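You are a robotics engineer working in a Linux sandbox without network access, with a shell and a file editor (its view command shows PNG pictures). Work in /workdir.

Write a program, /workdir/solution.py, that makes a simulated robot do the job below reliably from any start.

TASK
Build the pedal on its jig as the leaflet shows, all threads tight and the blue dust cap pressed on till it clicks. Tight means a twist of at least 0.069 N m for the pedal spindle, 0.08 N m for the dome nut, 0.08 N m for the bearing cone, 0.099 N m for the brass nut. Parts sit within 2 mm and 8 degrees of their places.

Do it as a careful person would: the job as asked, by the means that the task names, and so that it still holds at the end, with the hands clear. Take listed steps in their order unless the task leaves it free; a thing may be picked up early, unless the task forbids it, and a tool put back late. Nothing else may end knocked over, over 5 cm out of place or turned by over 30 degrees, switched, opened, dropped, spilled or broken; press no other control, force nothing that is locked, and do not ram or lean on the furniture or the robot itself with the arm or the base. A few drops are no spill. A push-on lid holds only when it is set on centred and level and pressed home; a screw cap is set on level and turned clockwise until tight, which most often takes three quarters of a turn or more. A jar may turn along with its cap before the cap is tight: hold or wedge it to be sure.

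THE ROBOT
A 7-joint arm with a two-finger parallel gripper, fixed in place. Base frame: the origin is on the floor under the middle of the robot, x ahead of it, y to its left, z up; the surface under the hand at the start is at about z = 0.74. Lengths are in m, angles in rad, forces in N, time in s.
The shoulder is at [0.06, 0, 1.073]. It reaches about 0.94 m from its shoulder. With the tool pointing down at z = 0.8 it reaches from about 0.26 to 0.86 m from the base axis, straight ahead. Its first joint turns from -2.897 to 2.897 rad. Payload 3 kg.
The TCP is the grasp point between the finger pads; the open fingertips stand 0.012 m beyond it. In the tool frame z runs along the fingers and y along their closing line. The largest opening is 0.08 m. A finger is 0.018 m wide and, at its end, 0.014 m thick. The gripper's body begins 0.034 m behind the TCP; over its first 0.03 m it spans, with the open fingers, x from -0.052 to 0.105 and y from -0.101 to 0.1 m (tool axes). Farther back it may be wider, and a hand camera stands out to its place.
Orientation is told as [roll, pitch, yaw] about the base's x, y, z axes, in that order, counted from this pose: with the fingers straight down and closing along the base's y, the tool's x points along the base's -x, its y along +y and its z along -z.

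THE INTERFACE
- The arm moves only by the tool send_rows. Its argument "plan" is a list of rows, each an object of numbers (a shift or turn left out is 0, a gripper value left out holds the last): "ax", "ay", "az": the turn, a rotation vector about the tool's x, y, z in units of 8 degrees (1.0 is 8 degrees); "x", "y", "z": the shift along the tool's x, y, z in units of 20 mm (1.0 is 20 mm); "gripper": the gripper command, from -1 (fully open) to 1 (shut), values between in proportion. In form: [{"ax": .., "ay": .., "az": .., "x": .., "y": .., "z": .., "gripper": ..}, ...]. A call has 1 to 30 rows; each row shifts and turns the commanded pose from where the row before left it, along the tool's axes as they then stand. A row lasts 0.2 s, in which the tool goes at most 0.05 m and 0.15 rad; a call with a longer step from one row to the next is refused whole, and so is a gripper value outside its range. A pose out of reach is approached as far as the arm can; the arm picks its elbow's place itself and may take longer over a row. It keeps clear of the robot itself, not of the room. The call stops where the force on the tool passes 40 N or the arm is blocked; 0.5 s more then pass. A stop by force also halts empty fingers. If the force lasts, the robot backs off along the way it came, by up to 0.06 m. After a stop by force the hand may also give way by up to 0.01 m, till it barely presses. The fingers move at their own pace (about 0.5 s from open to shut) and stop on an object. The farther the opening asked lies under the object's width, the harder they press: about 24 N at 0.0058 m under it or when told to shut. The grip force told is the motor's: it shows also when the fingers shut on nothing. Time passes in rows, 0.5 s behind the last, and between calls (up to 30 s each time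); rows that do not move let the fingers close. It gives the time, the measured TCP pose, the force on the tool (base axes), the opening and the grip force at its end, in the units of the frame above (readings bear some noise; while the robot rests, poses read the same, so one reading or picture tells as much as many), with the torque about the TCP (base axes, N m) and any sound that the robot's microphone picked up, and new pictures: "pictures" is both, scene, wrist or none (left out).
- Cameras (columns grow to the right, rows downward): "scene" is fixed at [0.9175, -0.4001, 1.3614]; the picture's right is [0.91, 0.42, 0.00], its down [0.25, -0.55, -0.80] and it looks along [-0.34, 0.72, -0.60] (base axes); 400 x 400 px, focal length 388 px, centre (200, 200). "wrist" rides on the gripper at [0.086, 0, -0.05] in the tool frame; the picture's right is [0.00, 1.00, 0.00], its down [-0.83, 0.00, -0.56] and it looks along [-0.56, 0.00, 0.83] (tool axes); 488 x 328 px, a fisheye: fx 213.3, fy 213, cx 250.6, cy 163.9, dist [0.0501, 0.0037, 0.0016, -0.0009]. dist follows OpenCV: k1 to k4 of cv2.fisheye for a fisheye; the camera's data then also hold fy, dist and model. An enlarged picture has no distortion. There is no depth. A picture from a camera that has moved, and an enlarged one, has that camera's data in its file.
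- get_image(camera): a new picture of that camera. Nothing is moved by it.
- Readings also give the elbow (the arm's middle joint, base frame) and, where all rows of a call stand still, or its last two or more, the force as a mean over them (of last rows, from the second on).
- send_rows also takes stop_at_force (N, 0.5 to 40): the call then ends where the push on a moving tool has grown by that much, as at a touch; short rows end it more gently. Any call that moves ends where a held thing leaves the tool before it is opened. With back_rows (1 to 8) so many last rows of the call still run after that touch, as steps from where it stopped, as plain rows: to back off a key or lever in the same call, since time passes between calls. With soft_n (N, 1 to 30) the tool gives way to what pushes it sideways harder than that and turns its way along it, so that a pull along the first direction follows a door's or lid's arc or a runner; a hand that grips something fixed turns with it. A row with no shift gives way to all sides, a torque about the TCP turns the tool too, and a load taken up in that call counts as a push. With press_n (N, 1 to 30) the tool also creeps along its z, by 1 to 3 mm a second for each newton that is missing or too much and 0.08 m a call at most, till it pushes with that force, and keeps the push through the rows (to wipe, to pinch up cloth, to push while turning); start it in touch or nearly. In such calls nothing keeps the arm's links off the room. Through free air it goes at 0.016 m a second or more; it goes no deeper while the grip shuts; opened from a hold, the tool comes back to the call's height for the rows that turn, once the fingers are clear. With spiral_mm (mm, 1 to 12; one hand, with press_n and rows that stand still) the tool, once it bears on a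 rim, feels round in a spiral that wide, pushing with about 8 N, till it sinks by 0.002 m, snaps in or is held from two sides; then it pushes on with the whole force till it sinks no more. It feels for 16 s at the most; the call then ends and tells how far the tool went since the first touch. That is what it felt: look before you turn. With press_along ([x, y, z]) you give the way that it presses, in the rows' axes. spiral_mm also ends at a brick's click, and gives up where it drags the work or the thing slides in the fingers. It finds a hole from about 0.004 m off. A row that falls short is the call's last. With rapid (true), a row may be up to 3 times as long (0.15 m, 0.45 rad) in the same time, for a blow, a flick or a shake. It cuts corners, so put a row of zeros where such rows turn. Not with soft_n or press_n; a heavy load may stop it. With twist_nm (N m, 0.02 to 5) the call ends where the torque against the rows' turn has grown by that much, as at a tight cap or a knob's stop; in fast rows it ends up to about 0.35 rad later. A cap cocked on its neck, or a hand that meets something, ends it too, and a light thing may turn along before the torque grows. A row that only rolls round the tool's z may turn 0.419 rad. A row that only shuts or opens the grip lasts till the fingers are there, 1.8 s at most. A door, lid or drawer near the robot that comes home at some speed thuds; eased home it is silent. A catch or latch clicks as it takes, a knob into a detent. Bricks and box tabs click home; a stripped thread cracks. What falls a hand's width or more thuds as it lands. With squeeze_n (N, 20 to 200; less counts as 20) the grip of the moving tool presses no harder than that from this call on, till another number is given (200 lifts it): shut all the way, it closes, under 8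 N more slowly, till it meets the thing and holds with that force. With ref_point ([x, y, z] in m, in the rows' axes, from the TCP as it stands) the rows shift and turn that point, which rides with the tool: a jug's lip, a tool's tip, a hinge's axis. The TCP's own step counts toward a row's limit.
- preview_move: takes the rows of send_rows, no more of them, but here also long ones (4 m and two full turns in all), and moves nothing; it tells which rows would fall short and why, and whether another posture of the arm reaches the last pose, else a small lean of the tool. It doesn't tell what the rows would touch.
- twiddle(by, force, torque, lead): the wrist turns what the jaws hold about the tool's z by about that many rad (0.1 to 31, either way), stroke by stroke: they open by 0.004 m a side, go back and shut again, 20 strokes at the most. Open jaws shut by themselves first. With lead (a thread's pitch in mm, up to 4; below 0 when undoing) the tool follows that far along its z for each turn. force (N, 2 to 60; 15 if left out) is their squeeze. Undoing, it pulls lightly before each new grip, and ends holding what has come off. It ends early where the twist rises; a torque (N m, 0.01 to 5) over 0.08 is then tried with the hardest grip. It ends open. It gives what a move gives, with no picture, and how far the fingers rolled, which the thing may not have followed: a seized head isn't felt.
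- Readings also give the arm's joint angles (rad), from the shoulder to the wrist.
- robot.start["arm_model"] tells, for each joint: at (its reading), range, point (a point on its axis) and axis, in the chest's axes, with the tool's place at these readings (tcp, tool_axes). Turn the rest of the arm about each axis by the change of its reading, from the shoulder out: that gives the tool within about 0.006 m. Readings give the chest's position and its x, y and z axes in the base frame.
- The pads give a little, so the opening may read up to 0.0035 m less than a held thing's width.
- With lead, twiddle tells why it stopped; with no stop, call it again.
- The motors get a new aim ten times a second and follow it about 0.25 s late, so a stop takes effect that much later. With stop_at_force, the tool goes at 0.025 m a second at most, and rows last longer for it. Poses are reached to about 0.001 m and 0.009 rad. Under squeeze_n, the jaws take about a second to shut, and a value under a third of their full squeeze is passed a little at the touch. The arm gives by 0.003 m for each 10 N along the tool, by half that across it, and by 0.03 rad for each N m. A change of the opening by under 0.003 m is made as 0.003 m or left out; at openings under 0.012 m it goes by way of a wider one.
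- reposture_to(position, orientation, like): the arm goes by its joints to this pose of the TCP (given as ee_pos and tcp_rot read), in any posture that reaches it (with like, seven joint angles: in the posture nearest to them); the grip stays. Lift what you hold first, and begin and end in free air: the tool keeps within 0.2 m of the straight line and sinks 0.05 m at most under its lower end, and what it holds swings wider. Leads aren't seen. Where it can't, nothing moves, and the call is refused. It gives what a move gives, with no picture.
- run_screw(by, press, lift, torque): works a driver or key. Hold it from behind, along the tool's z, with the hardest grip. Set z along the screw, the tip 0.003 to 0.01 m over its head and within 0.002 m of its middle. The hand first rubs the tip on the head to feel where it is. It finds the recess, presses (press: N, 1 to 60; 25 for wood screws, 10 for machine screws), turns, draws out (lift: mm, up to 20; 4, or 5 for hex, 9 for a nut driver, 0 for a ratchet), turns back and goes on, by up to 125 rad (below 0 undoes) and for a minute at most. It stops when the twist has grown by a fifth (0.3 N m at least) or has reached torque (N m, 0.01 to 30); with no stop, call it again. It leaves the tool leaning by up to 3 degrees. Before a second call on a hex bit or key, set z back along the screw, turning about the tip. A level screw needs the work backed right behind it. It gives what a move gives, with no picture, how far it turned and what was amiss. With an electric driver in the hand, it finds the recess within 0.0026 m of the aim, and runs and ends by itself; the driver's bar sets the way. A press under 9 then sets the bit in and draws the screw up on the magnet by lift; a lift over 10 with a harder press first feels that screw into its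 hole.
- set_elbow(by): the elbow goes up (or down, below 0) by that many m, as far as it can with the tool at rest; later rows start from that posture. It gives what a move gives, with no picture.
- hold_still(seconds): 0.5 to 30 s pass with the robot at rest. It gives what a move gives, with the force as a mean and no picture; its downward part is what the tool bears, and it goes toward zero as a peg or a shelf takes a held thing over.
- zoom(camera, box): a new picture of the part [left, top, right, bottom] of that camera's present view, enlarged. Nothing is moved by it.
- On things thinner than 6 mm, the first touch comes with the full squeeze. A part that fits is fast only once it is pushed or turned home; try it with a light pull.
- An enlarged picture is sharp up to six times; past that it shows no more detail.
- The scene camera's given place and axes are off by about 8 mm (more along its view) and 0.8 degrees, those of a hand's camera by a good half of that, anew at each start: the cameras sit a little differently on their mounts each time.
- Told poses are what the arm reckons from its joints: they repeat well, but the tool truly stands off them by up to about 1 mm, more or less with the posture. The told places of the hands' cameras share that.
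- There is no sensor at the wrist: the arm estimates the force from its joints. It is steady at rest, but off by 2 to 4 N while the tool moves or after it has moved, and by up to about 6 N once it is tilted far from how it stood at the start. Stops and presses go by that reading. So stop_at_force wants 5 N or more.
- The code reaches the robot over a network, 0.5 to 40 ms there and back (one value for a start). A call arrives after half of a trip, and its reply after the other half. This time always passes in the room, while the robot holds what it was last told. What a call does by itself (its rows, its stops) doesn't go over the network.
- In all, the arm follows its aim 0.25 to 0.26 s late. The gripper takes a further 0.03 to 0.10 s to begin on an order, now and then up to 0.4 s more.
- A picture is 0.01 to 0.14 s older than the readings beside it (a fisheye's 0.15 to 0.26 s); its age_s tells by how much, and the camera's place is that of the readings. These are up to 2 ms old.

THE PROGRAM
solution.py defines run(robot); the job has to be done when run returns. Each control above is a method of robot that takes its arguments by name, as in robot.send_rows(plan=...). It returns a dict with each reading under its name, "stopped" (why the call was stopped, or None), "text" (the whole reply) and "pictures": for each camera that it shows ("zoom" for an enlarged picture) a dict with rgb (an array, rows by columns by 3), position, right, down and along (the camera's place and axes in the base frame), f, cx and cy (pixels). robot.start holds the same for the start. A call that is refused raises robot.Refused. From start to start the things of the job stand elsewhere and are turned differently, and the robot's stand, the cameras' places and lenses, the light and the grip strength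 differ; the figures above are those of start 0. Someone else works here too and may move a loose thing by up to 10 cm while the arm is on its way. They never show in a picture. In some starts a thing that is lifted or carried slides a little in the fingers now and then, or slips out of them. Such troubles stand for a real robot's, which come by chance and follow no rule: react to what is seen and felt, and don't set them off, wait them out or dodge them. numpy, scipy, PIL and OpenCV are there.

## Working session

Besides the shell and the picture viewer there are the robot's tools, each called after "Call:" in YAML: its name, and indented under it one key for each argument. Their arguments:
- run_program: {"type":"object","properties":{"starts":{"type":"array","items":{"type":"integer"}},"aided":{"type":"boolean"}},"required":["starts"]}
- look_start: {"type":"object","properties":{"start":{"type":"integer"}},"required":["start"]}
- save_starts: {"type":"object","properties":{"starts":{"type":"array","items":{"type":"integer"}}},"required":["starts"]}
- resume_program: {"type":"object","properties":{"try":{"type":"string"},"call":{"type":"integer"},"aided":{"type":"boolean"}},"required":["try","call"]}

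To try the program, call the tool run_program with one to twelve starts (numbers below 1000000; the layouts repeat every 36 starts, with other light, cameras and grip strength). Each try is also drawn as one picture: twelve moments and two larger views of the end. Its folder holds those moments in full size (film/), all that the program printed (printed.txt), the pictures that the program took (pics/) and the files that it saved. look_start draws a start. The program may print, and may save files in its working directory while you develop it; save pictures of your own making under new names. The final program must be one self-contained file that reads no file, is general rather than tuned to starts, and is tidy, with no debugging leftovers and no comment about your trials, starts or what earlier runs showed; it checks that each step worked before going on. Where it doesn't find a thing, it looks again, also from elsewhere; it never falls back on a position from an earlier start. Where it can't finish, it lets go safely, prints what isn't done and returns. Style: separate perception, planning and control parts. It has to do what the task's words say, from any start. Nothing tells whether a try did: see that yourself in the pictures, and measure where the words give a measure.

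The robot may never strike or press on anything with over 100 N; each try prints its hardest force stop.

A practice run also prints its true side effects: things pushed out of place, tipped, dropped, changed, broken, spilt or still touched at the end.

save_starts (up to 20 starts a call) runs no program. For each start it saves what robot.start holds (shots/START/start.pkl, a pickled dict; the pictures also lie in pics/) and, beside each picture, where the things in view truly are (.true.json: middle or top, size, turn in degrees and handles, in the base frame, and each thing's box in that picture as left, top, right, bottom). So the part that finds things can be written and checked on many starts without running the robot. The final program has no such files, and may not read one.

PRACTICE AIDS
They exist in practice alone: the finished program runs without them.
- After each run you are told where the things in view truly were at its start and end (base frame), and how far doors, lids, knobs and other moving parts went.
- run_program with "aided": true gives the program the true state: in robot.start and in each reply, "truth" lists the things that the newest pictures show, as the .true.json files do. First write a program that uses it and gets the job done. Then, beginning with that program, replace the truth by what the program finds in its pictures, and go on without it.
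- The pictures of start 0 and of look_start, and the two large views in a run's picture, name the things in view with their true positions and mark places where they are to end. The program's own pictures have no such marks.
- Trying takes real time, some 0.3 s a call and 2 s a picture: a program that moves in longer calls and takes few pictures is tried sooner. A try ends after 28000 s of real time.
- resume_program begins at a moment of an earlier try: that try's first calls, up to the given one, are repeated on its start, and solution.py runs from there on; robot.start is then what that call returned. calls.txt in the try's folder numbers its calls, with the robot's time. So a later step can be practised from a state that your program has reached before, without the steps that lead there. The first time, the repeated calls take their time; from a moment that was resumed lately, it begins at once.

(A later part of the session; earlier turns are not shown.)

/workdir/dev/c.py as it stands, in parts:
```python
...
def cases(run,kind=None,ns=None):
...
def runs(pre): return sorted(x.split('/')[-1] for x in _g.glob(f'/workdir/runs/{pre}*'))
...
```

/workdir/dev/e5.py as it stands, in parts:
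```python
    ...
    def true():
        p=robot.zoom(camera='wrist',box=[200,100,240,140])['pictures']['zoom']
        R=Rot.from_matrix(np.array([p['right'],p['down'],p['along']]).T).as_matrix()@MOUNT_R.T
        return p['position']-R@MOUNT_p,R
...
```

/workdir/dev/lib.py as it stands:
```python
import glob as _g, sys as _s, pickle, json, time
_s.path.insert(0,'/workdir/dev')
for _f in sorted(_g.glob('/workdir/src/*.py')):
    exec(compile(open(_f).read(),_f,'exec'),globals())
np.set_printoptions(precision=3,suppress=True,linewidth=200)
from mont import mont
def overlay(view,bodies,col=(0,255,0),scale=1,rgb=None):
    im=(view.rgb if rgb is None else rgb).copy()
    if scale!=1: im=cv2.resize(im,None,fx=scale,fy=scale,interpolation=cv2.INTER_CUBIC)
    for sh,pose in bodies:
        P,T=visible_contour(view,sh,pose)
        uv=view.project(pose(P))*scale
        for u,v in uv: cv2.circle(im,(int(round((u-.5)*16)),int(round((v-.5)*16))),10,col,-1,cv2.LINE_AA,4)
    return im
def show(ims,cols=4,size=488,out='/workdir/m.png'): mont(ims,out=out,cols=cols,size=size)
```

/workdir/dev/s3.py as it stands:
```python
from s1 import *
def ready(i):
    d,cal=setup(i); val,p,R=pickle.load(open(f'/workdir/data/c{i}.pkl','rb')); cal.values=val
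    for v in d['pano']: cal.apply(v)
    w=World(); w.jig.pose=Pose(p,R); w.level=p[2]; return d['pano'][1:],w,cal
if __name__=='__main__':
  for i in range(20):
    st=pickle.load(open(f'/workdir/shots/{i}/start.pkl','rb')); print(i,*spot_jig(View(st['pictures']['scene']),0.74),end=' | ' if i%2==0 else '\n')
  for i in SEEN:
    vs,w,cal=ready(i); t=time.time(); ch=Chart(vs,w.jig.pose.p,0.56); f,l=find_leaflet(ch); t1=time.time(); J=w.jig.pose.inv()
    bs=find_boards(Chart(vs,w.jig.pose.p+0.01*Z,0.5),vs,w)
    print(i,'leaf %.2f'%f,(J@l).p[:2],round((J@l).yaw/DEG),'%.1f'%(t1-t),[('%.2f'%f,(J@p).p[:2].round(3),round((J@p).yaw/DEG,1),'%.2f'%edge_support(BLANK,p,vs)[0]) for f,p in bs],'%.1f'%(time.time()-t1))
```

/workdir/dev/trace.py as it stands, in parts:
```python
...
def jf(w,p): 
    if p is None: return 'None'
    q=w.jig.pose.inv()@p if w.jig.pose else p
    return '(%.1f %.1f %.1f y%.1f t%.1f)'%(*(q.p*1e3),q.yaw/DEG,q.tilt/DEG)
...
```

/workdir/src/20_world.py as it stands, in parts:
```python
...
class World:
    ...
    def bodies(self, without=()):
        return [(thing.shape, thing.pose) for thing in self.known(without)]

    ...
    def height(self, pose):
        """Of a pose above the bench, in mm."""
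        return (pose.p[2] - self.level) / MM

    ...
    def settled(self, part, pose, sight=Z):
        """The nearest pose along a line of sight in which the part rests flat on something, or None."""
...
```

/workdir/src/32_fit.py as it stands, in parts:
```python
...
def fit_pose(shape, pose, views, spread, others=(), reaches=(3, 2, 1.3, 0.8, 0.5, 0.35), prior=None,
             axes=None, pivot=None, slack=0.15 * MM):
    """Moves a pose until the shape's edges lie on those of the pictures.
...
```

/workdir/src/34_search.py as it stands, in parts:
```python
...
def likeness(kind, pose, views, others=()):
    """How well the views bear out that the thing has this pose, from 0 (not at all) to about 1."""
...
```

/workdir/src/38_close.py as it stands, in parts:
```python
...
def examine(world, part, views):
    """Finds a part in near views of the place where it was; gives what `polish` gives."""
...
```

```bash
cd /workdir && cat src/66_build.py dev/trace.py dev/mk.sh dev/lg.sh dev/c.py dev/c2.py
```

```text
# Shifts (mm, ahead of the camera and to its left) with which a part is tried on its mate.
TRIES = ((0, 0), (0, 0), (1, 0), (-1, 0), (0, 1), (0, -1), (2, 0), (-2, 0))
SEATED = 1.5    # mm above its seat up to which a part counts as home


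class Builder:
    """Works through the steps of the leaflet."""

    def __init__(self, robot):
        self.refused = robot.Refused
        self.world, self.arm = World(), Arm(robot)
        self.planner = Planner(self.world, self.arm.kinematics)
        self.hand = Hand(self.arm, self.planner)
        self.scout = Scout(robot, self.hand)

    def build(self):
        self.persist(self.scout.first_survey, 2)
        self.persist(self.prepare, 4)
        for step in STEPS:
            self.persist(functools.partial(self.perform, step), 8)

    def persist(self, task, attempts):
        """Tries a task until it goes through, freeing the hand after each failure."""
        for attempt in range(attempts):
            try:
                if attempt:
                    self.free_hand()
                return task()
            except (Trouble, self.refused):
                if attempt == attempts - 1:
                    raise

    def free_hand(self):
        """Puts down what the hand carries, or lets go of what it was turning."""
        if self.hand.part:
            self.set_down(None)
        else:
            self.arm.grip(min(self.arm.opening + 4 * MM, 0.08))

    def prepare(self):
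        """Moves the parts that would be hard to take, or in the way, once the pedal grows."""
        for _ in range(3):
            if not [part for part in self.planner.awkward() if self.clear_away(part)]:
                return

    def find(self, part):
        """Near views of a part, after a new survey if its place is unknown."""
        if part.pose is None:
            self.scout.survey()
        if part.pose is None:
            raise Trouble(f'the {part.name} was not found')
        return self.scout.look_at(part)

    def clear_away(self, part):
        """Brings a part to a roomy spot and turns it as upright as can be; gives whether it could be moved."""
        moves = 0
        for _ in range(6):
            views = self.find(part)
            if moves and part.uprightness(part.pose) > 0.9:
                break
            plan = self.planner.transfer(part)
            if plan is None:
                other = self.planner.obstacle(part)
                if other is None or not self.clear_away(other):
                    break
            elif moves and part.uprightness(plan.place.tool @ plan.grip.hold) < part.uprightness(part.pose) + 0.3:
                break
            else:
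                self.take(part, plan, views)
                self.set_down(plan.place)
                moves += 1
        return moves > 0

    def take(self, part, plan, views):
        stop, part.pose = plan.pick, plan.pose
        eye = (stop.tool.shifted(stop.rise * Z) @ CAMERA_MOUNT).p
        if all(unit(eye - part.centre) @ unit(view.pose.p - part.centre) > 0.9 for view in views):
            views = views + [self.scout.visit(part.pose(part.shape.core[:20]), eye)]
        self.hand.hover(stop, stop.opening)
        self.scout.confirm(part, views)
        self.hand.take(part, plan.grip, stop.tool.p[2] + stop.rise)

    def set_down(self, stop):
        """Leaves the held part on the table, at the stop if there is one and the part has not slid."""
        hand, planner, part = self.hand, self.planner, self.hand.part
        for _ in range(3):
            space = planner.space()
            stop = stop or next(planner.set_downs(space, part, hand.grip, planner.spots(part, space)), None)
            if stop is None:
                raise Trouble(f'there is no place to put the {part.name} down')
            hand.hover(stop)
            opening, slid = stop.opening, self.scout.review_hold()
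            if not slid:
                break
            stop = None
        top = self.arm.pose.p[2]
        gap = (self.arm.pose @ hand.grip.hold)(part.shape.hull)[:, 2].min() - self.world.level
        hand.lower(top - gap + 0.3 * MM, 8, 3 * MM)
        hand.release(opening)
        part.pose = self.world.settled(part, part.pose) or part.pose
        hand.rise(max(top, part.pose(part.shape.hull)[:, 2].max() + 0.022))

    def perform(self, step):
        world, part = self.world, self.world.part_for(step)
        if part.pose is None:
            self.scout.inspect(part, step, step.seat)
        holds = step.thread.bites - 0.7 if step.thread else step.release if step.snaps else step.seat + SEATED
        if not world.in_line(part, step, holds):
            self.place(part, *self.fetch(part, step))
        if step.thread:
            self.screw(part, step)
        if step.snaps:
            self.press(part, step)
        if not world.in_line(part, step, step.seat + SEATED):
            raise Trouble(f'the {part.name} is not in its seat')
        world.built.append(part)

    def fetch(self, part, step):
        """Takes a part in a grip that suits its step. Gives the way of doing the step and the stop where it ends."""
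        planner = self.planner
        for limit in (EASY, EASY, HARD):
            views = self.find(part)
            plan = step.better and planner.fitting(part, step.better)
            way, plan = (step.better, plan) if plan else (step, planner.fitting(part, step, limit))
            other = None if plan else planner.obstacle(part, step)
            if plan is None and other is None and self.world.on_peg(part):
                plan = planner.fitting(part, step)
            if plan is None and not self.clear_away(other or part):
                plan = planner.fitting(part, step)
            if plan:
                self.take(part, plan, views)
                return way, plan.place, plan.place.tool @ plan.grip.hold
        raise Trouble(f'there is no way to take the {part.name}')

    def place(self, part, step, stop, goal):
        """Puts the held part onto its mate, gives it the first turn if it has a thread, and lets go."""
        arm, hand, world, thread = self.arm, self.hand, self.world, step.thread
        stop = self.insert(part, step, stop, goal)
        stopped = None
        if thread:
            axis, start, sinking = (arm.aim @ hand.grip.hold).p, arm.aim, -thread.pitch / 3 * MM * Z
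            turns = [start.turned(-s * SWEEP * Z, axis).shifted(s * sinking) for s in steps(SWEEP, 0.13)]
            stopped = arm.run(turns[1:], squeeze_n=20)
        hand.release(stop.opening)
        expected = thread.bites - thread.pitch / 3 if thread else world.height(part.pose) if step.snaps else step.seat
        part.pose = world.seat(step, expected)
        hand.rise(stop.tool.p[2] + min(stop.rise, 0.04))
        self.scout.inspect(part, step, expected)
        if stopped or not world.in_line(part, step, step.release + 1):
            raise Trouble(f'the {part.name} did not go on')

    def insert(self, part, step, stop, goal):
        """Lines the held part up over its mate and lowers it as far as the stop; gives the stop that it used."""
        arm, hand, world, mate = self.arm, self.hand, self.world, self.world.mate(step)
        for ahead, left in TRIES:
            hand.hover(stop)
            slid, shown, entry = self.scout.review_entry(step)
            moved = entry @ world.seat(step, step.entry).inv()
            target, hold, yaw = moved @ goal, hand.grip.hold, facing(arm.pose)
            if step.x:
                mate.pose, goal = moved @ mate.pose, target
            if slid:
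                stop = self.planner.install(self.planner.space(), part, hand.grip, step)
                if stop is None:
                    break
                goal = stop.tool @ hold
                continue
            tool = (target @ hold.inv()).shifted((ahead * along(yaw) + left * along(yaw + math.pi / 2)) * MM)
            hand.check(arm.align(tool.shifted((step.entry + 3 - world.height(target)) * MM * Z), hold.p))
            if step.lean and hand.lower(tool.p[2] + 8 * MM, 13) < 2 * MM:
                foot = world.jig.pose.p - entry.p
                hand.check(arm.align(tool.shifted([*foot[:2], 8 * MM]), hold.p))
            if step.thread:
                hand.lower(tool.p[2] - 2.5 * MM, 7, 2 * MM)
            else:
                hand.lower(tool.p[2] + (0 if step.lean else 0.5) * MM, 13, 2.5 * MM)
            if world.height(arm.pose @ hold) < step.release + 1 and not (step.deepest and self.tipped(step, shown)):
                return stop
            hand.rise(stop.tool.p[2] + stop.rise)
        raise Trouble(f'the {part.name} does not go onto its place')

    def tipped(self, step, shown):
        """Whether the held part has pushed its mate over instead of going in."""
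        slid, still_shown, entry = self.scout.review_entry(step)
        return slid or still_shown < 0.75 * shown or entry.gap(self.world.seat(step, step.entry))[0] > 1.8 * MM

    def screw(self, part, step):
        """Runs a part down its thread in quick strokes, and tightens it with strokes that feel the twist."""
        arm, hand, world, thread = self.arm, self.hand, self.world, step.thread
        stop = self.planner.screwing(self.planner.space([part]), step)
        if stop is None:
            raise Trouble(f'there is no room to turn the {part.name}')
        height, advance = world.height(part.pose), thread.pitch / 3

        def start():
            return stop.tool.shifted((thread.level(height) - thread.level(step.seat)) * MM * Z)

        above = Pose(part.pose(part.shape.high[2] * Z) + (TIPS + 6 * MM) * Z, stop.tool.R)
        hand.travel(above, stop.joints, stop.opening)
        hand.check(arm.align(above, TIPS * Z))
        stop.tool = Pose([*arm.aim.p[:2], stop.tool.p[2]], stop.tool.R)
        if hand.lower(start().p[2], 10) > 2.5 * MM:
            raise Trouble(f'the fingers do not pass the {part.name}')
        while (strokes := min(9, int((height - step.seat - 0.9) / advance))) > 0:
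            before = height
            for _ in range(strokes):
                hand.stroke((thread.level(height) - thread.level(height - advance)) * MM, stop.opening)
                height -= advance
            score, part.pose = find_in_line(world, part, step, [self.scout.picture(part.pose(part.shape.hull))], height)
            if score < LIKELY or strokes > 3 and world.height(part.pose) > (before + height) / 2 + 0.3:
                hand.rise(above.p[2])
                self.scout.inspect(part, step, height)
                raise Trouble(f'the {part.name} does not run down its thread')
            height = min(world.height(part.pose), before - advance)
            hand.check(arm.move(start()))
        for _ in range(14):
            if arm.twiddle(by=SWEEP, lead=thread.pitch, torque=thread.torque, force=15):
                hand.rise(above.p[2])
                return self.scout.inspect(part, step, step.seat)
            height = max(height - advance, step.seat)
            hand.check(arm.move(start(), turn=0.14, openings=[(0, stop.opening)]))
        hand.rise(above.p[2])
        raise Trouble(f'the {part.name} does not get tight')

    def press(self, part, step):
        """Presses a part home with the shut fingertips."""
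        arm, hand = self.arm, self.hand
        stop = self.planner.pressing(self.planner.space([part]), step)
        if stop is None:
            raise Trouble(f'there is no room to press the {part.name}')
        hand.hover(stop, 0)
        hand.check(arm.align(stop.tool.shifted(stop.rise * Z), TIPS * Z))
        for force in (28, 36):
            hand.lower(stop.tool.p[2] - 0.014, force, 1.5 * MM)
            hand.rise(stop.tool.p[2] + stop.rise)
            if any('click' in sound for sound in arm.sounds):
                break
        arm.grip(0.08)
        self.scout.inspect(part, step, step.seat)

    def withdraw(self):
        """Ends with the hand empty, open and well above the bench."""
        try:
            self.free_hand()
        finally:
            self.hand.rise(max(self.arm.pose.p[2], self.world.level + 0.26))


def run(robot):
    builder = Builder(robot)
    for task in (builder.build, builder.withdraw):
        try:
            task()
        except (Trouble, robot.Refused) as trouble:
            print(f'Stopped: {trouble}.')
    left = [step.part for step in STEPS[len(builder.world.built):]]
    print(f'Not done: {", ".join(left)}.' if left else 'The pedal is built.')
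# dev tracing by monkeypatch: log.txt, overlays o*.jpg, cases.pkl, state snapshots
def jf(w,p): 
    if p is None: return 'None'
    q=w.jig.pose.inv()@p if w.jig.pose else p
    return '(%.1f %.1f %.1f y%.1f t%.1f)'%(*(q.p*1e3),q.yaw/DEG,q.tilt/DEG)
ST={'calls':0,'t':0,'b':None}
def tlog(*a): log('%4d %3d'%(ST['t'],ST['calls']),*a)
def jpg(ims,tag):
    N[0]+=1; ims=[cv2.resize(i,(int(400*i.shape[1]/i.shape[0]),400),interpolation=cv2.INTER_AREA) for i in ims]
    cv2.imwrite('o%03d_%s.jpg'%(N[0],tag.replace(' ','_')),np.hstack(ims)[...,::-1],[1,85]); return N[0]
def ov(view,shape,pose,others=()):
    im=view.rgb.copy(); P,_=visible_contour(view,shape,pose,others)
    for u,v in view.project(pose(P)): cv2.circle(im,(int(round((u-.5)*16)),int(round((v-.5)*16))),10,(0,255,0),-1,cv2.LINE_AA,4)
    return im
def pk(x):
    if isinstance(x,Pose): return ('P',x.p,x.R)
    if isinstance(x,View): return ('V',{k:pk(v) for k,v in x.__dict__.items() if k not in('tone','colours','busy','hand','rgb')},cv2.imencode('.jpg',x.rgb,[1,97])[1])
    if isinstance(x,list): return [pk(v) for v in x]
    return x
def wstate(w): return dict(level=w.level,table=w.table,poses=[pk(t.pose) for t in [w.jig,w.leaflet]+w.boards+w.parts],built=[w.parts.index(p) for p in w.built],cal=ST['b'].arm.calibration.values)
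def case(kind,n,**kw):
    with open('cases.pkl','ab') as f: pickle.dump(dict(kind=kind,n=n,world=wstate(ST['b'].world),**{k:pk(v) for k,v in kw.items()}),f)
def wrapf(owner,name):
    def deco(f):
        old=owner[name] if isinstance(owner,dict) else getattr(owner,name)
        new=lambda *a,**k:f(old,*a,**k)
        if isinstance(owner,dict): owner[name]=new
        else: setattr(owner,name,new)
    return deco
G=globals()
STD=('time','ee_pos','tcp_rot','contact_force','ft_torque','opening','gripper_force','joint angles','elbow','chest position','chest axes',"joints allow a turn about the tool's z of",'stops so far','mean force')
class Spy:
    def __init__(s,r): s.r=r; s.start=r.start; s.Refused=r.Refused
    def __getattr__(s,n):
        def f(**k):
            ST['calls']+=1
            try: r=getattr(s.r,n)(**k)
            except s.Refused as e: tlog('REFUSED',n,e); raise
            ST['t']=r.get('time',ST['t'])
            if n in('send_rows','twiddle','reposture_to'):
                x=[l[:110] for l in r['text'].split('\n') if l.split(':')[0] not in STD and l and not l.startswith('mean force') and not l.startswith('rows')]
                if r['stopped'] or n=='twiddle' or any('heard' in l for l in x): tlog('  *',n,'z%.1f'%((r['ee_pos'][2]-0.74)*1e3),'F',r['contact_force'],'o%.1f'%(r['opening']*1e3),' | '.join(x)[:230])
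            return r
        return f
@wrapf(Trouble,'__init__')
def _(old,s,*a): old(s,*a); tlog('TROUBLE',*a,'o%.1f F%.1f'%(ST['b'].arm.opening*1e3,ST['b'].arm.squeeze))
@wrapf(G,'examine')
def _(old,w,part,views):
    p0=part.pose; t=time.process_time(); r=old(w,part,views); n=jpg([ov(v,part.shape,r[1],w.bodies([part])) for v in views],'look_'+part.name)
    case('examine',n,part=w.parts.index(part),views=views,out=r[1])
    tlog(' look #%d'%n,part.name,'s%.2f'%r[0],'flat' if r[2] else 'FREE',jf(w,r[1]),'moved %.1f'%(np.linalg.norm(r[1](part.shape.centre)-part.centre)*1e3),'%.1fs'%(time.process_time()-t)); return r
@wrapf(Scout,'confirm')
def _(old,s,part,views):
    p0=part.pose; oldp=G['polish']; got=[]
    G['polish']=lambda *a:got.append((a[3],oldp(*a))) or got[-1][1]
    try: return old(s,part,views)
    finally:
        G['polish']=oldp; w=s.world
        if got:
            vs,r=got[0]; n=jpg([ov(vs[-1],part.shape,r[1],w.bodies([part]))],'conf_'+part.name); case('confirm',n,part=w.parts.index(part),views=vs,before=p0,out=r[1])
            tlog(' conf #%d'%n,'s%.2f'%r[0],'alone %.2f/%d'%likeness(part.kind,r[1],vs[-1:],w.bodies([part])),'flat' if r[2] else 'FREE',jf(w,r[1]),'d',np.round((r[1](part.shape.centre)-p0(part.shape.centre))*1e3,1))
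@wrapf(G,'measure_hold')
def _(old,kind,hold,contact,views,others):
    h=old(kind,hold,contact,views,others); T=views[0].tool; w=ST['b'].world; n=jpg([ov(v,kind.shape,T@h,others) for v in views],'hold_'+ST['b'].hand.part.name)
    case('hold',n,part=w.parts.index(ST['b'].hand.part),step=len(w.built),views=views,hold=hold,contact=contact,out=h)
    tlog(' hold #%d'%n,'s%.2f'%edge_support(kind.shape,T@h,views,others)[0],'d',np.round((h(contact)-hold(contact))*1e3,2),np.round(rotvec(h.R@hold.R.T)/DEG,1),'o%.1f'%(views[0].opening*1e3)); return h
@wrapf(G,'measure_seat')
def _(old,w,step,view,others):
    R_=old(w,step,view,others); r=R_[1]; s=w.seat(step,step.entry); m=w.mate(step); p=r@s.inv()@m.pose; n=jpg([ov(view,m.shape,p,others)],'seat_'+step.part)
    tlog(' seat #%d'%n,'s%.2f'%R_[0],jf(w,r),'was',jf(w,s)); return R_
@wrapf(G,'find_in_line')
def _(old,w,part,step,views,expected):
    t=time.process_time(); r=old(w,part,step,views,expected); n=jpg([ov(v,part.shape,r[1],w.bodies([part])) for v in views],'line_'+part.name)
    case('line',n,part=w.parts.index(part),step=len(w.built),views=views,expected=expected,out=r[1])
    tlog(' line #%d'%n,part.name,'s%.2f'%r[0],jf(w,r[1]),'exp %.1f'%expected,'%.1fs'%(time.process_time()-t)); return r
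def pdesc(w,p):
    if p is None: return 'NONE'
    g=p.grip; f=lambda t:'f%d l%d'%(wrap(facing(t)-w.jig.pose.yaw)/DEG,np.sign(-t.R[2,0])*round(lean_of(t)/DEG))
    return 'c%.1f w%.0f pad%s pick %s o%.0f > %s z%.0f o%.0f'%(p.cost,g.width*1e3,np.round(g.hold(g.contact)[::2]*1e3).astype(int),f(p.pick.tool),p.pick.opening*1e3,f(p.place.tool),w.height(p.place.tool@g.hold),p.place.opening*1e3)
for _n in('fitting','transfer'):
    @wrapf(Planner,_n)
    def _(old,s,part,*a,_n=_n,**k):
        t=time.process_time(); r=old(s,part,*a,**k)
        if s is ST['b'].planner: tlog(' plan',_n,part.name,pdesc(s.world,r),'%.1fs'%(time.process_time()-t))
        return r
@wrapf(Planner,'awkward')
def _(old,s): r=old(s); tlog('awkward',[p.name for p in r]); return r
@wrapf(Arm,'align')
def _(old,s,T,pt):
    c=ST['calls']; r=old(s,T,pt); tlog(' align',ST['calls']-c,np.round((s.pose(pt)-T(pt))*1e3,1),'%.1fdeg'%(s.pose.gap(T)[1]/DEG)); return r
@wrapf(Hand,'take')
def _(old,s,part,grip,top):
    old(s,part,grip,top); tlog(' took o%.1f/%.1f F%.0f'%(s.arm.opening*1e3,grip.width*1e3,s.arm.squeeze),'off',np.round((s.grip.hold(grip.contact)-grip.hold(grip.contact))*1e3,1))
@wrapf(Hand,'release')
def _(old,s,o): tlog(' release',jf(s.world,s.arm.pose@s.grip.hold)); old(s,o)
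@wrapf(G,'find_parts')
def _(old,w,views,parts):
    t=time.process_time(); parts=list(parts); old(w,views,parts)
    ims=[]
    for v in views:
        im=v.rgb
        for th in w.known(): 
            v2=copy.copy(v); v2.rgb=im; im=ov(v2,th.shape,th.pose)
        ims.append(im)
    N[0]+=1; cv2.imwrite('o%03d_survey.jpg'%N[0],np.hstack([cv2.resize(i,(i.shape[1]*800//i.shape[0],800),interpolation=cv2.INTER_AREA) for i in ims])[...,::-1]); case('survey',N[0],views=views)
    tlog('survey #%d'%N[0],'%.1fs'%(time.process_time()-t),'; '.join('%s %s'%(p.name,jf(w,p.pose)) for p in parts if not w.on_peg(p)))
@wrapf(Calibration,'solve')
def _(old,s,jig,a,b): r=old(s,jig,a,b); tlog('cal',len(a),'s%.2f'%edge_support(JIG.shape,r,a)[0],fmt(r),np.round(s.values*1e3,1)); return r
@wrapf(Builder,'perform')
def _(old,s,step):
    k=STEPS.index(step)
    if k>=LAST: raise SystemExit
    if not os.path.exists('s%d.pkl'%k): pickle.dump(dict(calls=ST['calls'],world=wstate(s.world),start={k:v for k,v in ST['start'].items() if k in('arm_model','pictures')}),open('s%d.pkl'%k,'wb'))
    tlog('== STEP',k,step.part,'real %d cpu %d'%(time.time()-T0,time.process_time())); return old(s,step)
@wrapf(Builder,'__init__')
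def _(old,s,r): ST['b']=s; old(s,r)
def unpk(x):
    if isinstance(x,tuple) and len(x)==3 and isinstance(x[0],str) and x[0]=='P': return Pose(x[1],x[2])
    if isinstance(x,tuple) and len(x)==3 and isinstance(x[0],str) and x[0]=='V':
        v=View.__new__(View); v.__dict__.update({k:unpk(y) for k,y in x[1].items()}); v.rgb=cv2.imdecode(x[2],1)
        back=v.pose.inv()@v.tool; v.hand=[(PALM,back)]+[(FINGERS[s],back@Pose(s*v.opening/2*Y)) for s in FINGERS]; return v
    if isinstance(x,list): return [unpk(y) for y in x]
    return x
def restore(w,d):
    w.level,w.table=d['level'],d['table']
    for t,p in zip([w.jig,w.leaflet]+w.boards+w.parts,d['poses']): t.pose=unpk(p)
    w.built=[w.parts[i] for i in d['built']]; return w
LAST=99; RESUME=None
@wrapf(G,'run')
def _(old,robot):
    if RESUME:
        d=pickle.load(open(RESUME,'rb')); ST['calls']=d['calls']
        for k,v in d['start'].items(): robot.start[k]=v
        def build(s):
            restore(s.world,d['world']); s.arm.calibration.values=d['world']['cal']; s.arm._read(robot.start)
            for step in STEPS[len(s.world.built):]: s.persist(functools.partial(s.perform,step),8)
        Builder.build=build
    ST['start']=robot.start
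    try: old(Spy(robot))
    except SystemExit: pass
    except Exception:
        import traceback; log(traceback.format_exc()); print('CRASH')
    import resource; tlog('END real %d cpu %d rss %d'%(time.time()-T0,time.process_time(),resource.getrusage(0).ru_maxrss/1000))
#!/bin/bash
# usage: mk.sh 'python line' -> dev solution.py (src + tracing)
cd /workdir
( cat src/*.py; echo; echo "import os,pickle,time,json"; echo "np.set_printoptions(precision=3,suppress=True,linewidth=200)"; sed -n '4,6p' dev/x.py; echo 'N=[0]; T0=time.time(); cv2.setNumThreads(1)'; cat dev/trace.py; echo "$1" ) > solution.py
python3 -m py_compile solution.py && python3 -m pyflakes solution.py 2>/dev/null | head
#!/bin/bash
# lg.sh run from-pattern n
f=/workdir/runs/$1/log.txt; n=$(grep -n -m1 -- "$2" $f | cut -d: -f1); tail -n +${n:-1} $f | head -${3:-30} | cut -c1-${4:-150}
import sys; sys.path.insert(0,'/workdir/dev')
from lib import *
_t=open('/workdir/dev/trace.py').read()
exec(_t[:_t.index('ST=')]); exec(_t[_t.index('def ov('):_t.index('def pk(')]); exec(_t[_t.index('def unpk'):_t.index('LAST=99')])
def cases(run,kind=None,ns=None):
    with open(f'/workdir/runs/{run}/cases.pkl','rb') as f:
        while True:
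            try: c=pickle.load(f)
            except Exception: return
            if (kind is None or c['kind']==kind) and (ns is None or c['n'] in ns):
                w=restore(World(),c['world']); d={k:unpk(v) for k,v in c.items() if k!='world'}; d['w']=w
                if 'part' in d: d['part']=w.parts[d['part']]
                if 'step' in d: d['step']=STEPS[d['step']]
                yield d
def runs(pre): return sorted(x.split('/')[-1] for x in _g.glob(f'/workdir/runs/{pre}*'))
import glob as _g
from c import *
for r in runs('025'):
    seen={}
    for c in cases(r):
        if 'part' not in c: continue
        part,w,vs=c['part'],c['w'],c['views']; t=time.time()
        key=(c['kind'],part.name); 
        if c['kind']=='line' and len(vs)==2 and sys.argv[1]=='line':
            seen[key]=seen.get(key,0)+1
            if seen[key]>2: continue
            s,p=find_in_line(w,part,c['step'],vs,c['expected']); print(r[9:],c['n'],part.name,'%.2f'%s,jf(w,p),'old',jf(w,c['out']),'%.1fs'%(time.time()-t))
        if c['kind']=='hold' and len(vs)==2 and part.name=='reflector' and sys.argv[1]=='seat':
            seen[key]=seen.get(key,0)+1
            if seen[key]>3: continue
            st=STEPS[len(w.built)]; s,p=measure_seat(w,st,vs[1],w.bodies([w.mate(st)])+[(part.shape,vs[1].tool@c['out'])]); print(r[9:],c['n']+1,'%.2f'%s,jf(w,p),jf(w,w.seat(st)),'%.1fs'%(time.time()-t))
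        if c['kind']=='examine' and sys.argv[1]=='look':
            seen[key]=seen.get(key,0)+1
            if seen[key]>1: continue
            s,p,f=examine(w,part,vs); d=np.linalg.norm(p(part.shape.centre)-c['out'](part.shape.centre))*1e3
            if d>1 or s<0.65 or not f: print(r[9:],c['n'],part.name,'%.2f'%s,f,jf(w,p),'old',jf(w,c['out']),'peg',jf(w,w.peg(part)),'%.1fs'%(time.time()-t))
```

```bash
cd /workdir/dev && cat > c3.py <<'EOF'
from c import *
# details of flat vs free for confirm cases (multi view) and examine cases
for r in runs('025'):
    seen={}
    for c in cases(r):
        if c['kind'] not in (sys.argv[1],): continue
        part,w,vs=c['part'],c['w'],c['views']
        key=part.name; seen[key]=seen.get(key,0)+1
        if seen[key]>1 or (len(sys.argv)>2 and part.name.split()[0] not in sys.argv[2:]): continue
        pose=c['out']; others=w.bodies([part]); sh=part.shape
        free=fit_pose(sh,pose,vs,(2,2,2,5,5,8),others,FINE); sf=likeness(part.kind,free,vs,others)[0]
        o=[]
        for g in (pose,free):
            fl=w.settled(part,g,vs[-1].pose.p-g(sh.centre))
            if fl is None: o.append('none'); continue
            f2=fit_pose(sh,fl,vs,(2,2,0.05*len(vs)**2,.2,.2,8),others,(2,*FINE)); o.append('%.2f z%.1f>%.1f'%(likeness(part.kind,f2,vs,others)[0],w.height(fl),w.height(f2)))
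        print(r[9:],c['n'],part.name,len(vs),'free %.2f'%sf,jf(w,free),'|',*o)
EOF
timeout 550 python3 c3.py confirm block seal dome reflector cage 2>&1 | cut -c1-150
```

```text
0 4 block 3 free 0.77 (22.4 25.0 9.7 y149.2 t0.3) | 0.74 z12.0>9.9 0.74 z12.0>9.9
0 16 seal 3 free 0.94 (-254.0 -103.4 24.1 y-120.0 t0.1) | 0.94 z24.2>24.1 0.93 z24.2>24.1
0 21 cage 3 free 0.85 (-193.8 -110.2 22.6 y-134.4 t0.3) | 0.84 z22.3>22.6 0.85 z22.3>22.6
0 49 reflector 3 free 0.73 (152.1 7.2 8.8 y177.4 t0.1) | 0.79 z10.5>9.1 0.78 z10.5>9.1
1 4 block 3 free 0.74 (-45.6 -68.0 17.6 y0.6 t90.0) | 0.68 z17.7>17.4 0.68 z17.7>17.4
1 16 seal 3 free 0.97 (-249.1 -92.1 24.2 y-120.0 t0.1) | 0.97 z24.1>24.2 0.97 z24.1>24.2
1 21 cage 2 free 0.84 (-188.8 -89.4 22.8 y-119.9 t0.6) | 0.84 z22.2>22.5 0.84 z22.2>22.4
1 47 reflector 2 free 0.82 (120.1 12.7 9.6 y176.3 t0.1) | 0.87 z10.2>10.0 0.87 z10.2>10.0
12 3 block 2 free 0.74 (5.6 101.5 -0.1 y0.8 t0.4) | 0.75 z0.0>-0.1 0.74 z0.0>-0.0
12 7 dome nut 3 free 0.80 (291.4 30.5 0.9 y-60.4 t0.4) | 0.82 z0.0>0.8 0.82 z0.0>0.8
12 19 seal 3 free 0.96 (-226.1 -136.8 24.3 y-120.0 t0.1) | 0.97 z24.0>24.3 0.96 z24.0>24.3
14 3 block 2 free 0.71 (-38.9 97.7 0.2 y25.0 t0.3) | 0.71 z0.0>0.1 0.71 z0.0>0.1
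14 7 dome nut 2 free 0.81 (31.5 108.2 -0.3 y-155.1 t0.3) | 0.79 z0.0>-0.2 0.79 z0.0>-0.2
14 21 seal 3 free 0.81 (-305.5 -74.8 24.7 y-119.9 t0.4) | 0.80 z23.8>24.6 0.80 z23.8>24.6
14 26 cage 3 free 0.80 (-253.5 -105.3 23.1 y-133.3 t1.0) | 0.79 z22.0>23.1 0.78 z22.0>23.0
14 84 reflector 2 free 0.74 (118.3 -0.2 11.3 y-177.3 t0.2) | 0.71 z10.8>11.1 0.70 z10.8>11.1
18 11 seal 3 free 0.96 (-288.5 -155.4 24.0 y-120.0 t0.1) | 0.96 z23.8>24.0 0.96 z23.8>24.0
19 11 seal 3 free 0.96 (-280.1 -94.6 23.9 y-119.9 t0.1) | 0.96 z24.2>24.0 0.96 z24.2>24.0
19 16 cage 2 free 0.83 (-219.9 -94.6 22.6 y-135.6 t0.8) | 0.83 z22.3>22.5 0.82 z22.3>22.5
19 47 block 3 free 0.65 (64.1 -71.4 -0.4 y9.4 t0.0) | 0.65 z0.0>-0.4 0.65 z0.0>-0.4
19 59 reflector 3 free 0.71 (144.5 -8.7 8.7 y177.8 t0.1) | 0.76 z10.3>8.9 0.76 z10.3>8.9
2 4 dome nut 2 free 0.83 (-47.0 -116.1 -0.1 y171.2 t0.3) | 0.83 z0.0>-0.1 0.83 z0.0>-0.1
2 17 seal 2 free 0.88 (-230.2 -141.5 23.6 y-150.0 t0.1) | 0.85 z24.1>23.7 0.85 z24.1>23.7
2 22 cage 3 free 0.84 (-169.7 -138.1 22.4 y-135.2 t0.3) | 0.83 z22.2>22.4 0.83 z22.2>22.4
2 70 block 3 free 0.77 (62.6 -176.7 -1.0 y-26.8 t0.1) | 0.78 z0.0>-0.9 0.78 z0.0>-0.9
2 82 reflector 2 free 0.46 (148.7 -28.6 -2.4 y39.9 t1.8) | 0.29 z10.0>10.0 0.28 z10.0>10.1
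3 16 seal 3 free 0.86 (-250.3 -129.7 23.9 y-120.0 t0.1) | 0.87 z23.8>23.9 0.87 z23.8>23.9
53 3 dome nut 2 free 0.89 (88.9 71.0 0.2 y-178.3 t0.1) | 0.90 z0.0>0.1 0.90 z0.0>0.1
53 15 seal 3 free 0.94 (-268.0 -162.1 24.2 y-119.9 t0.1) | 0.94 z24.1>24.2 0.94 z24.1>24.2
```

```bash
cd /workdir/dev && timeout 550 python3 c2.py look 2>&1 | cut -c1-170
```

```text
0 2 block 0.70 False (23.6 25.0 9.1 y149.3 t0.1) old (23.9 24.8 8.9 y149.2 t0.2) peg (161.2 70.3 10.4 y0.0 t0.1) 0.8s
0 7 spindle 0.81 True (-219.9 70.0 11.9 y-11.0 t0.1) old (-219.3 70.3 10.2 y-6.2 t0.3) peg (-220.3 69.7 11.9 y-6.2 t0.1) 0.3s
0 47 reflector 0.72 False (158.2 2.5 6.8 y176.2 t4.7) old (158.3 2.5 6.6 y175.8 t4.6) peg (151.2 7.3 10.4 y0.0 t0.1) 0.2s
1 2 block 0.76 False (-44.6 -68.4 16.0 y3.9 t90.1) old (-44.6 -68.4 15.9 y3.2 t90.1) peg (216.1 74.8 10.0 y-0.3 t0.1) 0.6s
14 2 block 0.67 False (-38.5 97.9 1.1 y25.0 t0.8) old (-38.9 97.4 0.4 y25.1 t0.2) peg (212.6 62.2 10.6 y0.3 t0.1) 0.5s
14 20 seal 0.82 False (-305.5 -74.6 24.9 y-30.2 t0.2) old (-305.6 -74.6 24.7 y-29.8 t0.3) peg (-304.2 -74.5 23.8 y-30.3 t0.2) 0.2s
14 83 reflector 0.74 False (120.4 0.8 7.9 y-175.8 t2.4) old (119.3 0.3 10.2 y-175.1 t0.2) peg (116.9 -0.4 10.8 y0.3 t0.1) 0.3s
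19 35 rod plate 0.86 False (-31.1 -60.3 2.3 y82.5 t8.0) old (-31.1 -60.3 2.3 y82.5 t8.0) peg (-220.7 15.9 17.6 y-0.1 t0.2) 0.6s
19 57 reflector 0.71 True (143.4 -8.1 10.4 y-179.4 t0.1) old (149.6 -12.7 8.0 y177.3 t4.9) peg (143.4 -8.5 10.4 y0.2 t0.0) 0.2s
2 2 dome nut 0.72 False (27.6 1.2 10.4 y104.3 t0.7) old (28.4 1.3 11.2 y104.0 t0.1) peg (192.4 -130.6 18.7 y2.6 t0.1) 0.3s
2 8 spindle 0.82 True (-226.5 34.6 11.5 y7.9 t0.1) old (-226.6 34.2 10.1 y3.5 t0.5) peg (-225.7 35.1 11.5 y3.5 t0.2) 0.3s
2 16 seal 0.80 False (-230.4 -141.5 23.7 y8.9 t0.1) old (-230.3 -141.5 23.8 y3.7 t0.1) peg (-229.8 -141.4 24.1 y3.5 t0.2) 0.3s
2 69 block 0.73 False (62.3 -176.5 -1.3 y-26.9 t0.1) old (62.5 -176.5 -0.8 y-26.7 t0.1) peg (166.5 45.4 10.5 y2.6 t0.1) 0.5s
2 81 reflector 0.70 True (160.2 -18.0 10.6 y177.7 t0.1) old (148.0 -29.1 -3.0 y-140.3 t0.2) peg (159.3 -18.0 10.6 y2.6 t0.1) 0.3s
```

```bash
cd /workdir/dev && cat > c4.py <<'EOF'
from c import *
for r,n in (('0',2),('0',47),('1',2),('14',2),('14',20),('14',83),('2',2),('2',16),('2',69)):
    for c in cases('025_start'+r,ns=[n]):
        part,w,vs=c['part'],c['w'],c['views']; others=w.bodies([part]); sh=part.shape
        s,pose,f=examine(w,part,vs)
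        free=pose; print(r,n,part.name,len(vs),'free %.2f'%likeness(part.kind,free,vs,others)[0],jf(w,free),'dist %.0f'%(np.linalg.norm(vs[0].pose.p-free.p)*1e3))
        for g in (part.pose,free):
            fl=w.settled(part,g,vs[-1].pose.p-g(sh.centre))
            if fl is None: print('   none'); continue
            o=[]
            for zs,re in ((0.05,(2,*FINE)),(0.05,FINE),(0.5,FINE),(1,FINE)):
                f2=fit_pose(sh,fl,vs,(2,2,zs,.2,.2,8),others,re); o.append('%.2f z%.1f'%(likeness(part.kind,f2,vs,others)[0],w.height(f2)))
            print('   ',jf(w,fl),*o)
EOF
python3 c4.py
```

```text
0 2 block 1 free 0.79 (23.6 25.0 9.1 y149.3 t0.1) dist 189
    (20.3 26.2 12.0 y149.3 t0.0) 0.63 z12.0 0.62 z12.0 0.74 z10.5 0.80 z9.6
    (21.2 25.5 12.0 y149.3 t0.0) 0.62 z12.0 0.62 z12.0 0.74 z10.5 0.80 z9.4
0 47 reflector 1 free 0.81 (158.2 2.5 6.8 y176.2 t4.7) dist 184
    (150.4 9.1 10.4 y-177.4 t0.0) 0.53 z10.5 0.54 z10.5 0.53 z10.7 0.53 z11.9
    (153.6 5.8 10.4 y176.1 t0.0) 0.56 z10.5 0.56 z10.5 0.54 z8.2 0.59 z6.9
1 2 block 1 free 0.85 (-44.6 -68.4 16.0 y3.9 t90.1) dist 131
    (-46.2 -66.7 17.7 y172.3 t90.0) 0.73 z17.6 0.72 z17.6 0.73 z17.1 0.74 z16.7
    (-45.9 -67.2 17.7 y172.3 t90.0) 0.72 z17.6 0.72 z17.6 0.74 z17.0 0.74 z16.6
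14 2 block 1 free 0.76 (-38.5 97.9 1.1 y25.0 t0.8) dist 165
    (-38.3 98.8 -0.0 y25.6 t0.0) 0.64 z0.0 0.64 z0.0 0.72 z0.5 0.72 z0.6
    (-38.1 98.1 -0.0 y25.0 t0.0) 0.63 z0.0 0.63 z0.0 0.71 z0.5 0.72 z0.6
14 20 seal 1 free 0.91 (-305.5 -74.6 24.9 y-30.2 t0.2) dist 122
    (-304.3 -74.0 23.8 y-30.3 t0.0) 0.55 z23.8 0.56 z23.8 0.91 z24.8 0.91 z24.9
    (-306.3 -73.5 23.8 y-30.2 t0.0) 0.59 z23.8 0.59 z23.8 0.91 z24.8 0.91 z24.9
14 83 reflector 1 free 0.83 (120.4 0.8 7.9 y-175.8 t2.4) dist 167
    (119.3 0.7 10.8 y175.8 t0.0) 0.60 z10.8 0.60 z10.8 0.60 z10.7 0.60 z10.6
    (117.0 -0.8 10.8 y-175.8 t0.0) 0.60 z10.8 0.60 z10.8 0.60 z10.6 0.79 z7.9
2 2 dome nut 1 free 0.81 (27.6 1.2 10.4 y104.3 t0.7) dist 133
    (28.3 1.5 12.0 y105.3 t0.0) 0.58 z12.0 0.58 z12.0 0.79 z10.9 0.82 z10.7
    (29.5 1.4 12.0 y104.3 t0.0) 0.59 z12.0 0.59 z12.0 0.80 z10.9 0.82 z10.7
2 16 seal 1 free 0.89 (-230.4 -141.5 23.7 y8.9 t0.1) dist 126
    (-227.0 -140.4 24.1 y3.6 t0.0) 0.41 z24.1 0.41 z24.1 0.45 z23.4 0.45 z23.1
    (-229.9 -141.4 24.1 y8.9 t0.0) 0.78 z24.0 0.78 z24.0 0.89 z23.7 0.89 z23.7
2 69 block 1 free 0.82 (62.3 -176.5 -1.3 y-26.9 t0.1) dist 176
    (64.5 -176.4 0.0 y-23.3 t0.0) 0.66 z-0.0 0.66 z-0.0 0.81 z-1.1 0.82 z-1.2
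    (63.4 -176.4 0.0 y-26.9 t0.0) 0.66 z-0.0 0.66 z-0.0 0.81 z-1.1 0.82 z-1.2
```

```bash
cd /workdir && python3 - <<'EOF'
import json,glob
for s in (0,2,4,7,12):
    for f in sorted(glob.glob(f'shots/{s}/**/*scene*.true.json',recursive=True))[:1]:
        d=json.load(open(f)); L=d if isinstance(d,list) else d.get('things',d)
        for t in L:
            n=t.get('name')
            if 'dome' in n or 'block' in n or 'reflector' in n: print(s,n,{k:v for k,v in t.items() if k in('middle','top','size')})
EOF
sed -n 1,60p dev/s5.py; sed -n 1,60p dev/p1.py
```

```text
0 rubber block {'size': [0.029, 0.026, 0.07]}
0 amber reflector {'size': [0.004, 0.016, 0.058]}
0 rubber block {'size': [0.029, 0.026, 0.07]}
0 amber reflector {'size': [0.004, 0.016, 0.058]}
0 dome nut {'size': [0.011, 0.013, 0.013]}
2 rubber block {'size': [0.029, 0.026, 0.07]}
2 amber reflector {'size': [0.004, 0.016, 0.058]}
2 rubber block {'size': [0.029, 0.026, 0.07]}
2 amber reflector {'size': [0.004, 0.016, 0.058]}
4 rubber block {'size': [0.029, 0.026, 0.07]}
4 amber reflector {'size': [0.004, 0.016, 0.058]}
4 rubber block {'size': [0.029, 0.026, 0.07]}
4 amber reflector {'size': [0.004, 0.016, 0.058]}
7 rubber block {'size': [0.029, 0.026, 0.07]}
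7 amber reflector {'size': [0.004, 0.016, 0.058]}
7 rubber block {'size': [0.029, 0.026, 0.07]}
7 amber reflector {'size': [0.004, 0.016, 0.058]}
7 dome nut {'size': [0.011, 0.013, 0.013]}
7 dome nut {'size': [0.011, 0.013, 0.013]}
12 rubber block {'size': [0.029, 0.026, 0.07]}
12 amber reflector {'size': [0.004, 0.016, 0.058]}
12 rubber block {'size': [0.029, 0.026, 0.07]}
12 amber reflector {'size': [0.004, 0.016, 0.058]}
from s4 import *
import sys,lib
ims=[]
if sys.argv[1:]: lib.DBG=1
for i in list(map(int,sys.argv[1:])) or SEEN:
    vs,w,cal=fixtures(i); t=time.time(); find_parts(w,vs,w.parts)
    print(i,'%.1fs'%(time.time()-t),len(w.clutter),'home %.2f'%min(p.score for p in w.parts if p.name not in ('rod plate','block','dome nut','cap')),end='')
    for p in w.parts:
        if p.name in ('rod plate','block','dome nut','cap') or p.pose is None: print(' ',p.name[:3],'%.2f'%p.score,err(i,p,p.pose).replace('tilt','') if p.pose else 'MISSING',end=';')
    print()
    ims.append(overlay(vs[1],[(w.leaflet.shape,w.leaflet.pose)],col=(255,0,0))[:400])
    pickle.dump([(t.pose.p,t.pose.R) if t.pose else None for t in [w.jig,w.leaflet]+w.boards+w.parts],open(f'/workdir/data/w{i}.pkl','wb'))
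show(ims[:6],2,900)
from s4 import *
import sys
def desc(w,p):
    if p is None: return 'NONE'
    g=p.grip; f=lambda t:'f%d l%d'%(wrap(facing(t)-w.jig.pose.yaw)/DEG,np.sign(-t.R[2,0])*lean_of(t)/DEG)
    return 'c%.1f w%.0f pad%s pick %s o%.0f > %s z%.0f o%.0f'%(p.cost,g.width*1e3,np.round(g.hold(g.contact)[::2]*1e3).astype(int),f(p.pick.tool),p.pick.opening*1e3,f(p.place.tool),w.height(p.place.tool@g.hold),p.place.opening*1e3)
def move(w,pl,part):
    t=time.time(); p=pl.transfer(part); print('   T',part.name,'tilt %d'%(part.pose.tilt/DEG),desc(w,p),'%.1fs'%(time.time()-t))
    if p is None:
        o=pl.obstacle(part)
        return o and move(w,pl,o)
    if p: part.pose=w.settled(part,p.place.tool@p.grip.hold)
    return p
if __name__=='__main__':
 for i in list(map(int,sys.argv[2:])) or SEEN:
    vs,w,cal=loadw(i); pl=Planner(w,cal.kinematics); print('==',i); T=time.time()
    for p in w.parts:
        s=w.settled(p,p.pose)
        if s.gap(p.pose)[1]<(20 if p.shape.radius<0.02 else 6 if p.name=='cup plate' else 3)*DEG: p.pose=s
    for r in range(4):
        t=time.time(); A=pl.awkward(); print('  awkward',[p.name for p in A],'%.1fs'%(time.time()-t))
        if not [p for p in A if move(w,pl,p)]: break
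    for k,st in enumerate(STEPS):
        part=w.part_for(st)
        for n in range(3):
            t=time.time(); p=pl.fitting(part,st,EASY); t=time.time()-t
            if p is None or p.cost>float(sys.argv[1]) or t>2: print('  ',k,st.part,'tilt %d'%(part.pose.tilt/DEG),desc(w,p),'%.1fs'%t)
            if p or not move(w,pl,part): break
        part.pose=w.seat(st); w.built.append(part)
    print('   total %.0f s'%(time.time()-T))
```

```bash
cd /workdir && python3 - <<'EOF'
import json,glob
for s in (0,2,4,7,12):
    for f in sorted(glob.glob(f'shots/{s}/**/*.true.json',recursive=True)):
        d=json.load(open(f)); L=d if isinstance(d,list) else d.get('things',d)
        for t in L:
            n=t.get('name')
            if 'dome' in n or 'block' in n or ('reflector' in n and s==0): print(s,f[-20:-10],n,{k:v for k,v in t.items() if k not in('name','size','box')})
EOF
cat dev/s4.py | head -50
```

```text
0 /000_scene rubber block {'centre': [0.733, 0.054, 0.785], 'yaw': -12.0, 'tilt': 0, 'foot_top_z': [0.75, 0.82]}
0 /000_scene amber reflector {'centre': [0.759, 0.177, 0.779], 'yaw': -45.0, 'tilt': 0, 'foot_top_z': [0.75, 0.808]}
0 /000_scene rubber block {'centre': [0.68, 0.284, 0.785], 'yaw': 104.0, 'tilt': 0, 'foot_top_z': [0.75, 0.82]}
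0 /000_scene amber reflector {'centre': [0.8, 0.136, 0.779], 'yaw': -45.0, 'tilt': 0, 'foot_top_z': [0.75, 0.808]}
0 /000_scene dome nut {'centre': [0.869, 0.043, 0.746], 'yaw': 23.0, 'tilt': 0, 'foot_top_z': [0.74, 0.753]}
0 /000_wrist rubber block {'centre': [0.733, 0.054, 0.785], 'yaw': -12.0, 'tilt': 0, 'foot_top_z': [0.75, 0.82]}
0 /000_wrist amber reflector {'centre': [0.759, 0.177, 0.779], 'yaw': -45.0, 'tilt': 0, 'foot_top_z': [0.75, 0.808]}
0 /000_wrist rubber block {'centre': [0.68, 0.284, 0.785], 'yaw': 104.0, 'tilt': 0, 'foot_top_z': [0.75, 0.82]}
0 /000_wrist amber reflector {'centre': [0.8, 0.136, 0.779], 'yaw': -45.0, 'tilt': 0, 'foot_top_z': [0.75, 0.808]}
0 /000_wrist dome nut {'centre': [0.869, 0.043, 0.746], 'yaw': 23.0, 'tilt': 0, 'foot_top_z': [0.74, 0.753]}
2 /000_scene rubber block {'centre': [0.706, 0.407, 0.775], 'yaw': -168.0, 'tilt': 0, 'foot_top_z': [0.74, 0.81]}
2 /000_scene rubber block {'centre': [0.568, 0.177, 0.775], 'yaw': -71.0, 'tilt': 0, 'foot_top_z': [0.74, 0.81]}
2 /000_wrist rubber block {'centre': [0.706, 0.407, 0.775], 'yaw': -168.0, 'tilt': 0, 'foot_top_z': [0.74, 0.81]}
2 /000_wrist rubber block {'centre': [0.568, 0.177, 0.775], 'yaw': -71.0, 'tilt': 0, 'foot_top_z': [0.74, 0.81]}
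4 /000_scene rubber block {'centre': [0.493, 0.249, 0.775], 'yaw': -96.0, 'tilt': 0, 'foot_top_z': [0.74, 0.81]}
4 /000_scene rubber block {'centre': [0.573, 0.317, 0.775], 'yaw': -158.0, 'tilt': 0, 'foot_top_z': [0.74, 0.81]}
4 /000_wrist rubber block {'centre': [0.493, 0.249, 0.775], 'yaw': -96.0, 'tilt': 0, 'foot_top_z': [0.74, 0.81]}
4 /000_wrist rubber block {'centre': [0.573, 0.317, 0.775], 'yaw': -158.0, 'tilt': 0, 'foot_top_z': [0.74, 0.81]}
7 /000_scene rubber block {'centre': [0.493, 0.371, 0.775], 'yaw': -127.0, 'tilt': 0, 'foot_top_z': [0.74, 0.81]}
7 /000_scene rubber block {'centre': [0.382, -0.015, 0.775], 'yaw': -64.0, 'tilt': 0, 'foot_top_z': [0.74, 0.81]}
7 /000_scene dome nut {'centre': [0.518, 0.25, 0.756], 'yaw': -70.0, 'tilt': 0, 'foot_top_z': [0.75, 0.763]}
7 /000_scene dome nut {'centre': [0.276, 0.224, 0.756], 'yaw': -61.0, 'tilt': 0, 'foot_top_z': [0.75, 0.763]}
7 /000_wrist rubber block {'centre': [0.493, 0.371, 0.775], 'yaw': -127.0, 'tilt': 0, 'foot_top_z': [0.74, 0.81]}
7 /000_wrist rubber block {'centre': [0.382, -0.015, 0.775], 'yaw': -64.0, 'tilt': 0, 'foot_top_z': [0.74, 0.81]}
7 /000_wrist dome nut {'centre': [0.518, 0.25, 0.756], 'yaw': -70.0, 'tilt': 0, 'foot_top_z': [0.75, 0.763]}
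7 /000_wrist dome nut {'centre': [0.276, 0.224, 0.756], 'yaw': -61.0, 'tilt': 0, 'foot_top_z': [0.75, 0.763]}
12 /000_scene rubber block {'centre': [0.644, 0.115, 0.775], 'yaw': -133.0, 'tilt': 0, 'foot_top_z': [0.74, 0.81]}
12 /000_scene rubber block {'centre': [0.725, 0.274, 0.775], 'yaw': -45.0, 'tilt': 0, 'foot_top_z': [0.74, 0.81]}
12 /000_wrist rubber block {'centre': [0.644, 0.115, 0.775], 'yaw': -133.0, 'tilt': 0, 'foot_top_z': [0.74, 0.81]}
12 /000_wrist rubber block {'centre': [0.725, 0.274, 0.775], 'yaw': -45.0, 'tilt': 0, 'foot_top_z': [0.74, 0.81]}
from s3 import *
NAME={'red seal ring':'seal','ball cage':'cage','pedal barrel':'barrel','rubber block':'block','amber reflector':'reflector','cone washer':'washer','pedal spindle':'spindle','bearing cone':'cone','blue dust cap':'cap'}
def err(i,part,pose):
    c=pose(part.shape.centre); T=[t for t in truth(i) if NAME.get(t['name'],t['name'])==part.name]
    if not T: return 'none'
    t=min(T,key=lambda t:np.linalg.norm(c-t['centre'])); return '%s tilt %d/%d'%(np.round((c-t['centre'])*1e3).astype(int),pose.tilt/DEG,t['tilt'])
def fixtures(i):
    vs,w,cal=ready(i); ch=Chart(vs,w.jig.pose.p,0.56); w.table=ch.table(); w.leaflet.pose=find_leaflet(ch,vs); assert find_boards(w,vs); return vs,w,cal
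if __name__=='__main__':
  res={}
  for i in SEEN:
    vs,w,cal=fixtures(i); t=time.time(); line=[]
    for k,p in enumerate(w.parts):
        b,at=p.home; G=[b.pose@Pose(at,R) for R in attitudes(p.kind,[Z])]
        s,pose=search(p.kind,vs,G,3*MM,w.bodies([b])); loc=b.pose.inv()@pose
        res.setdefault((k,p.name),[]).append((s,*((loc(p.shape.centre)-p.shape.centre)*1e3),loc.tilt/DEG,wrap(loc.yaw/DEG,p.kind.period or 1)))
    print(i,'%.1f'%(time.time()-t),end='; ')
  print()
  for k,l in res.items():
    l=np.array(l); print(k,np.round(l[:,0],2),np.round(np.median(l[:,1:],0),1),np.round(l[:,1:].std(0),1))
def loadw(i):
    vs,w,cal=fixtures(i)
    for t,x in zip([w.jig,w.leaflet]+w.boards+w.parts,pickle.load(open(f'/workdir/data/w{i}.pkl','rb'))): t.pose=Pose(*x) if x else None
    find_clutter(w,vs); return vs,w,cal
```

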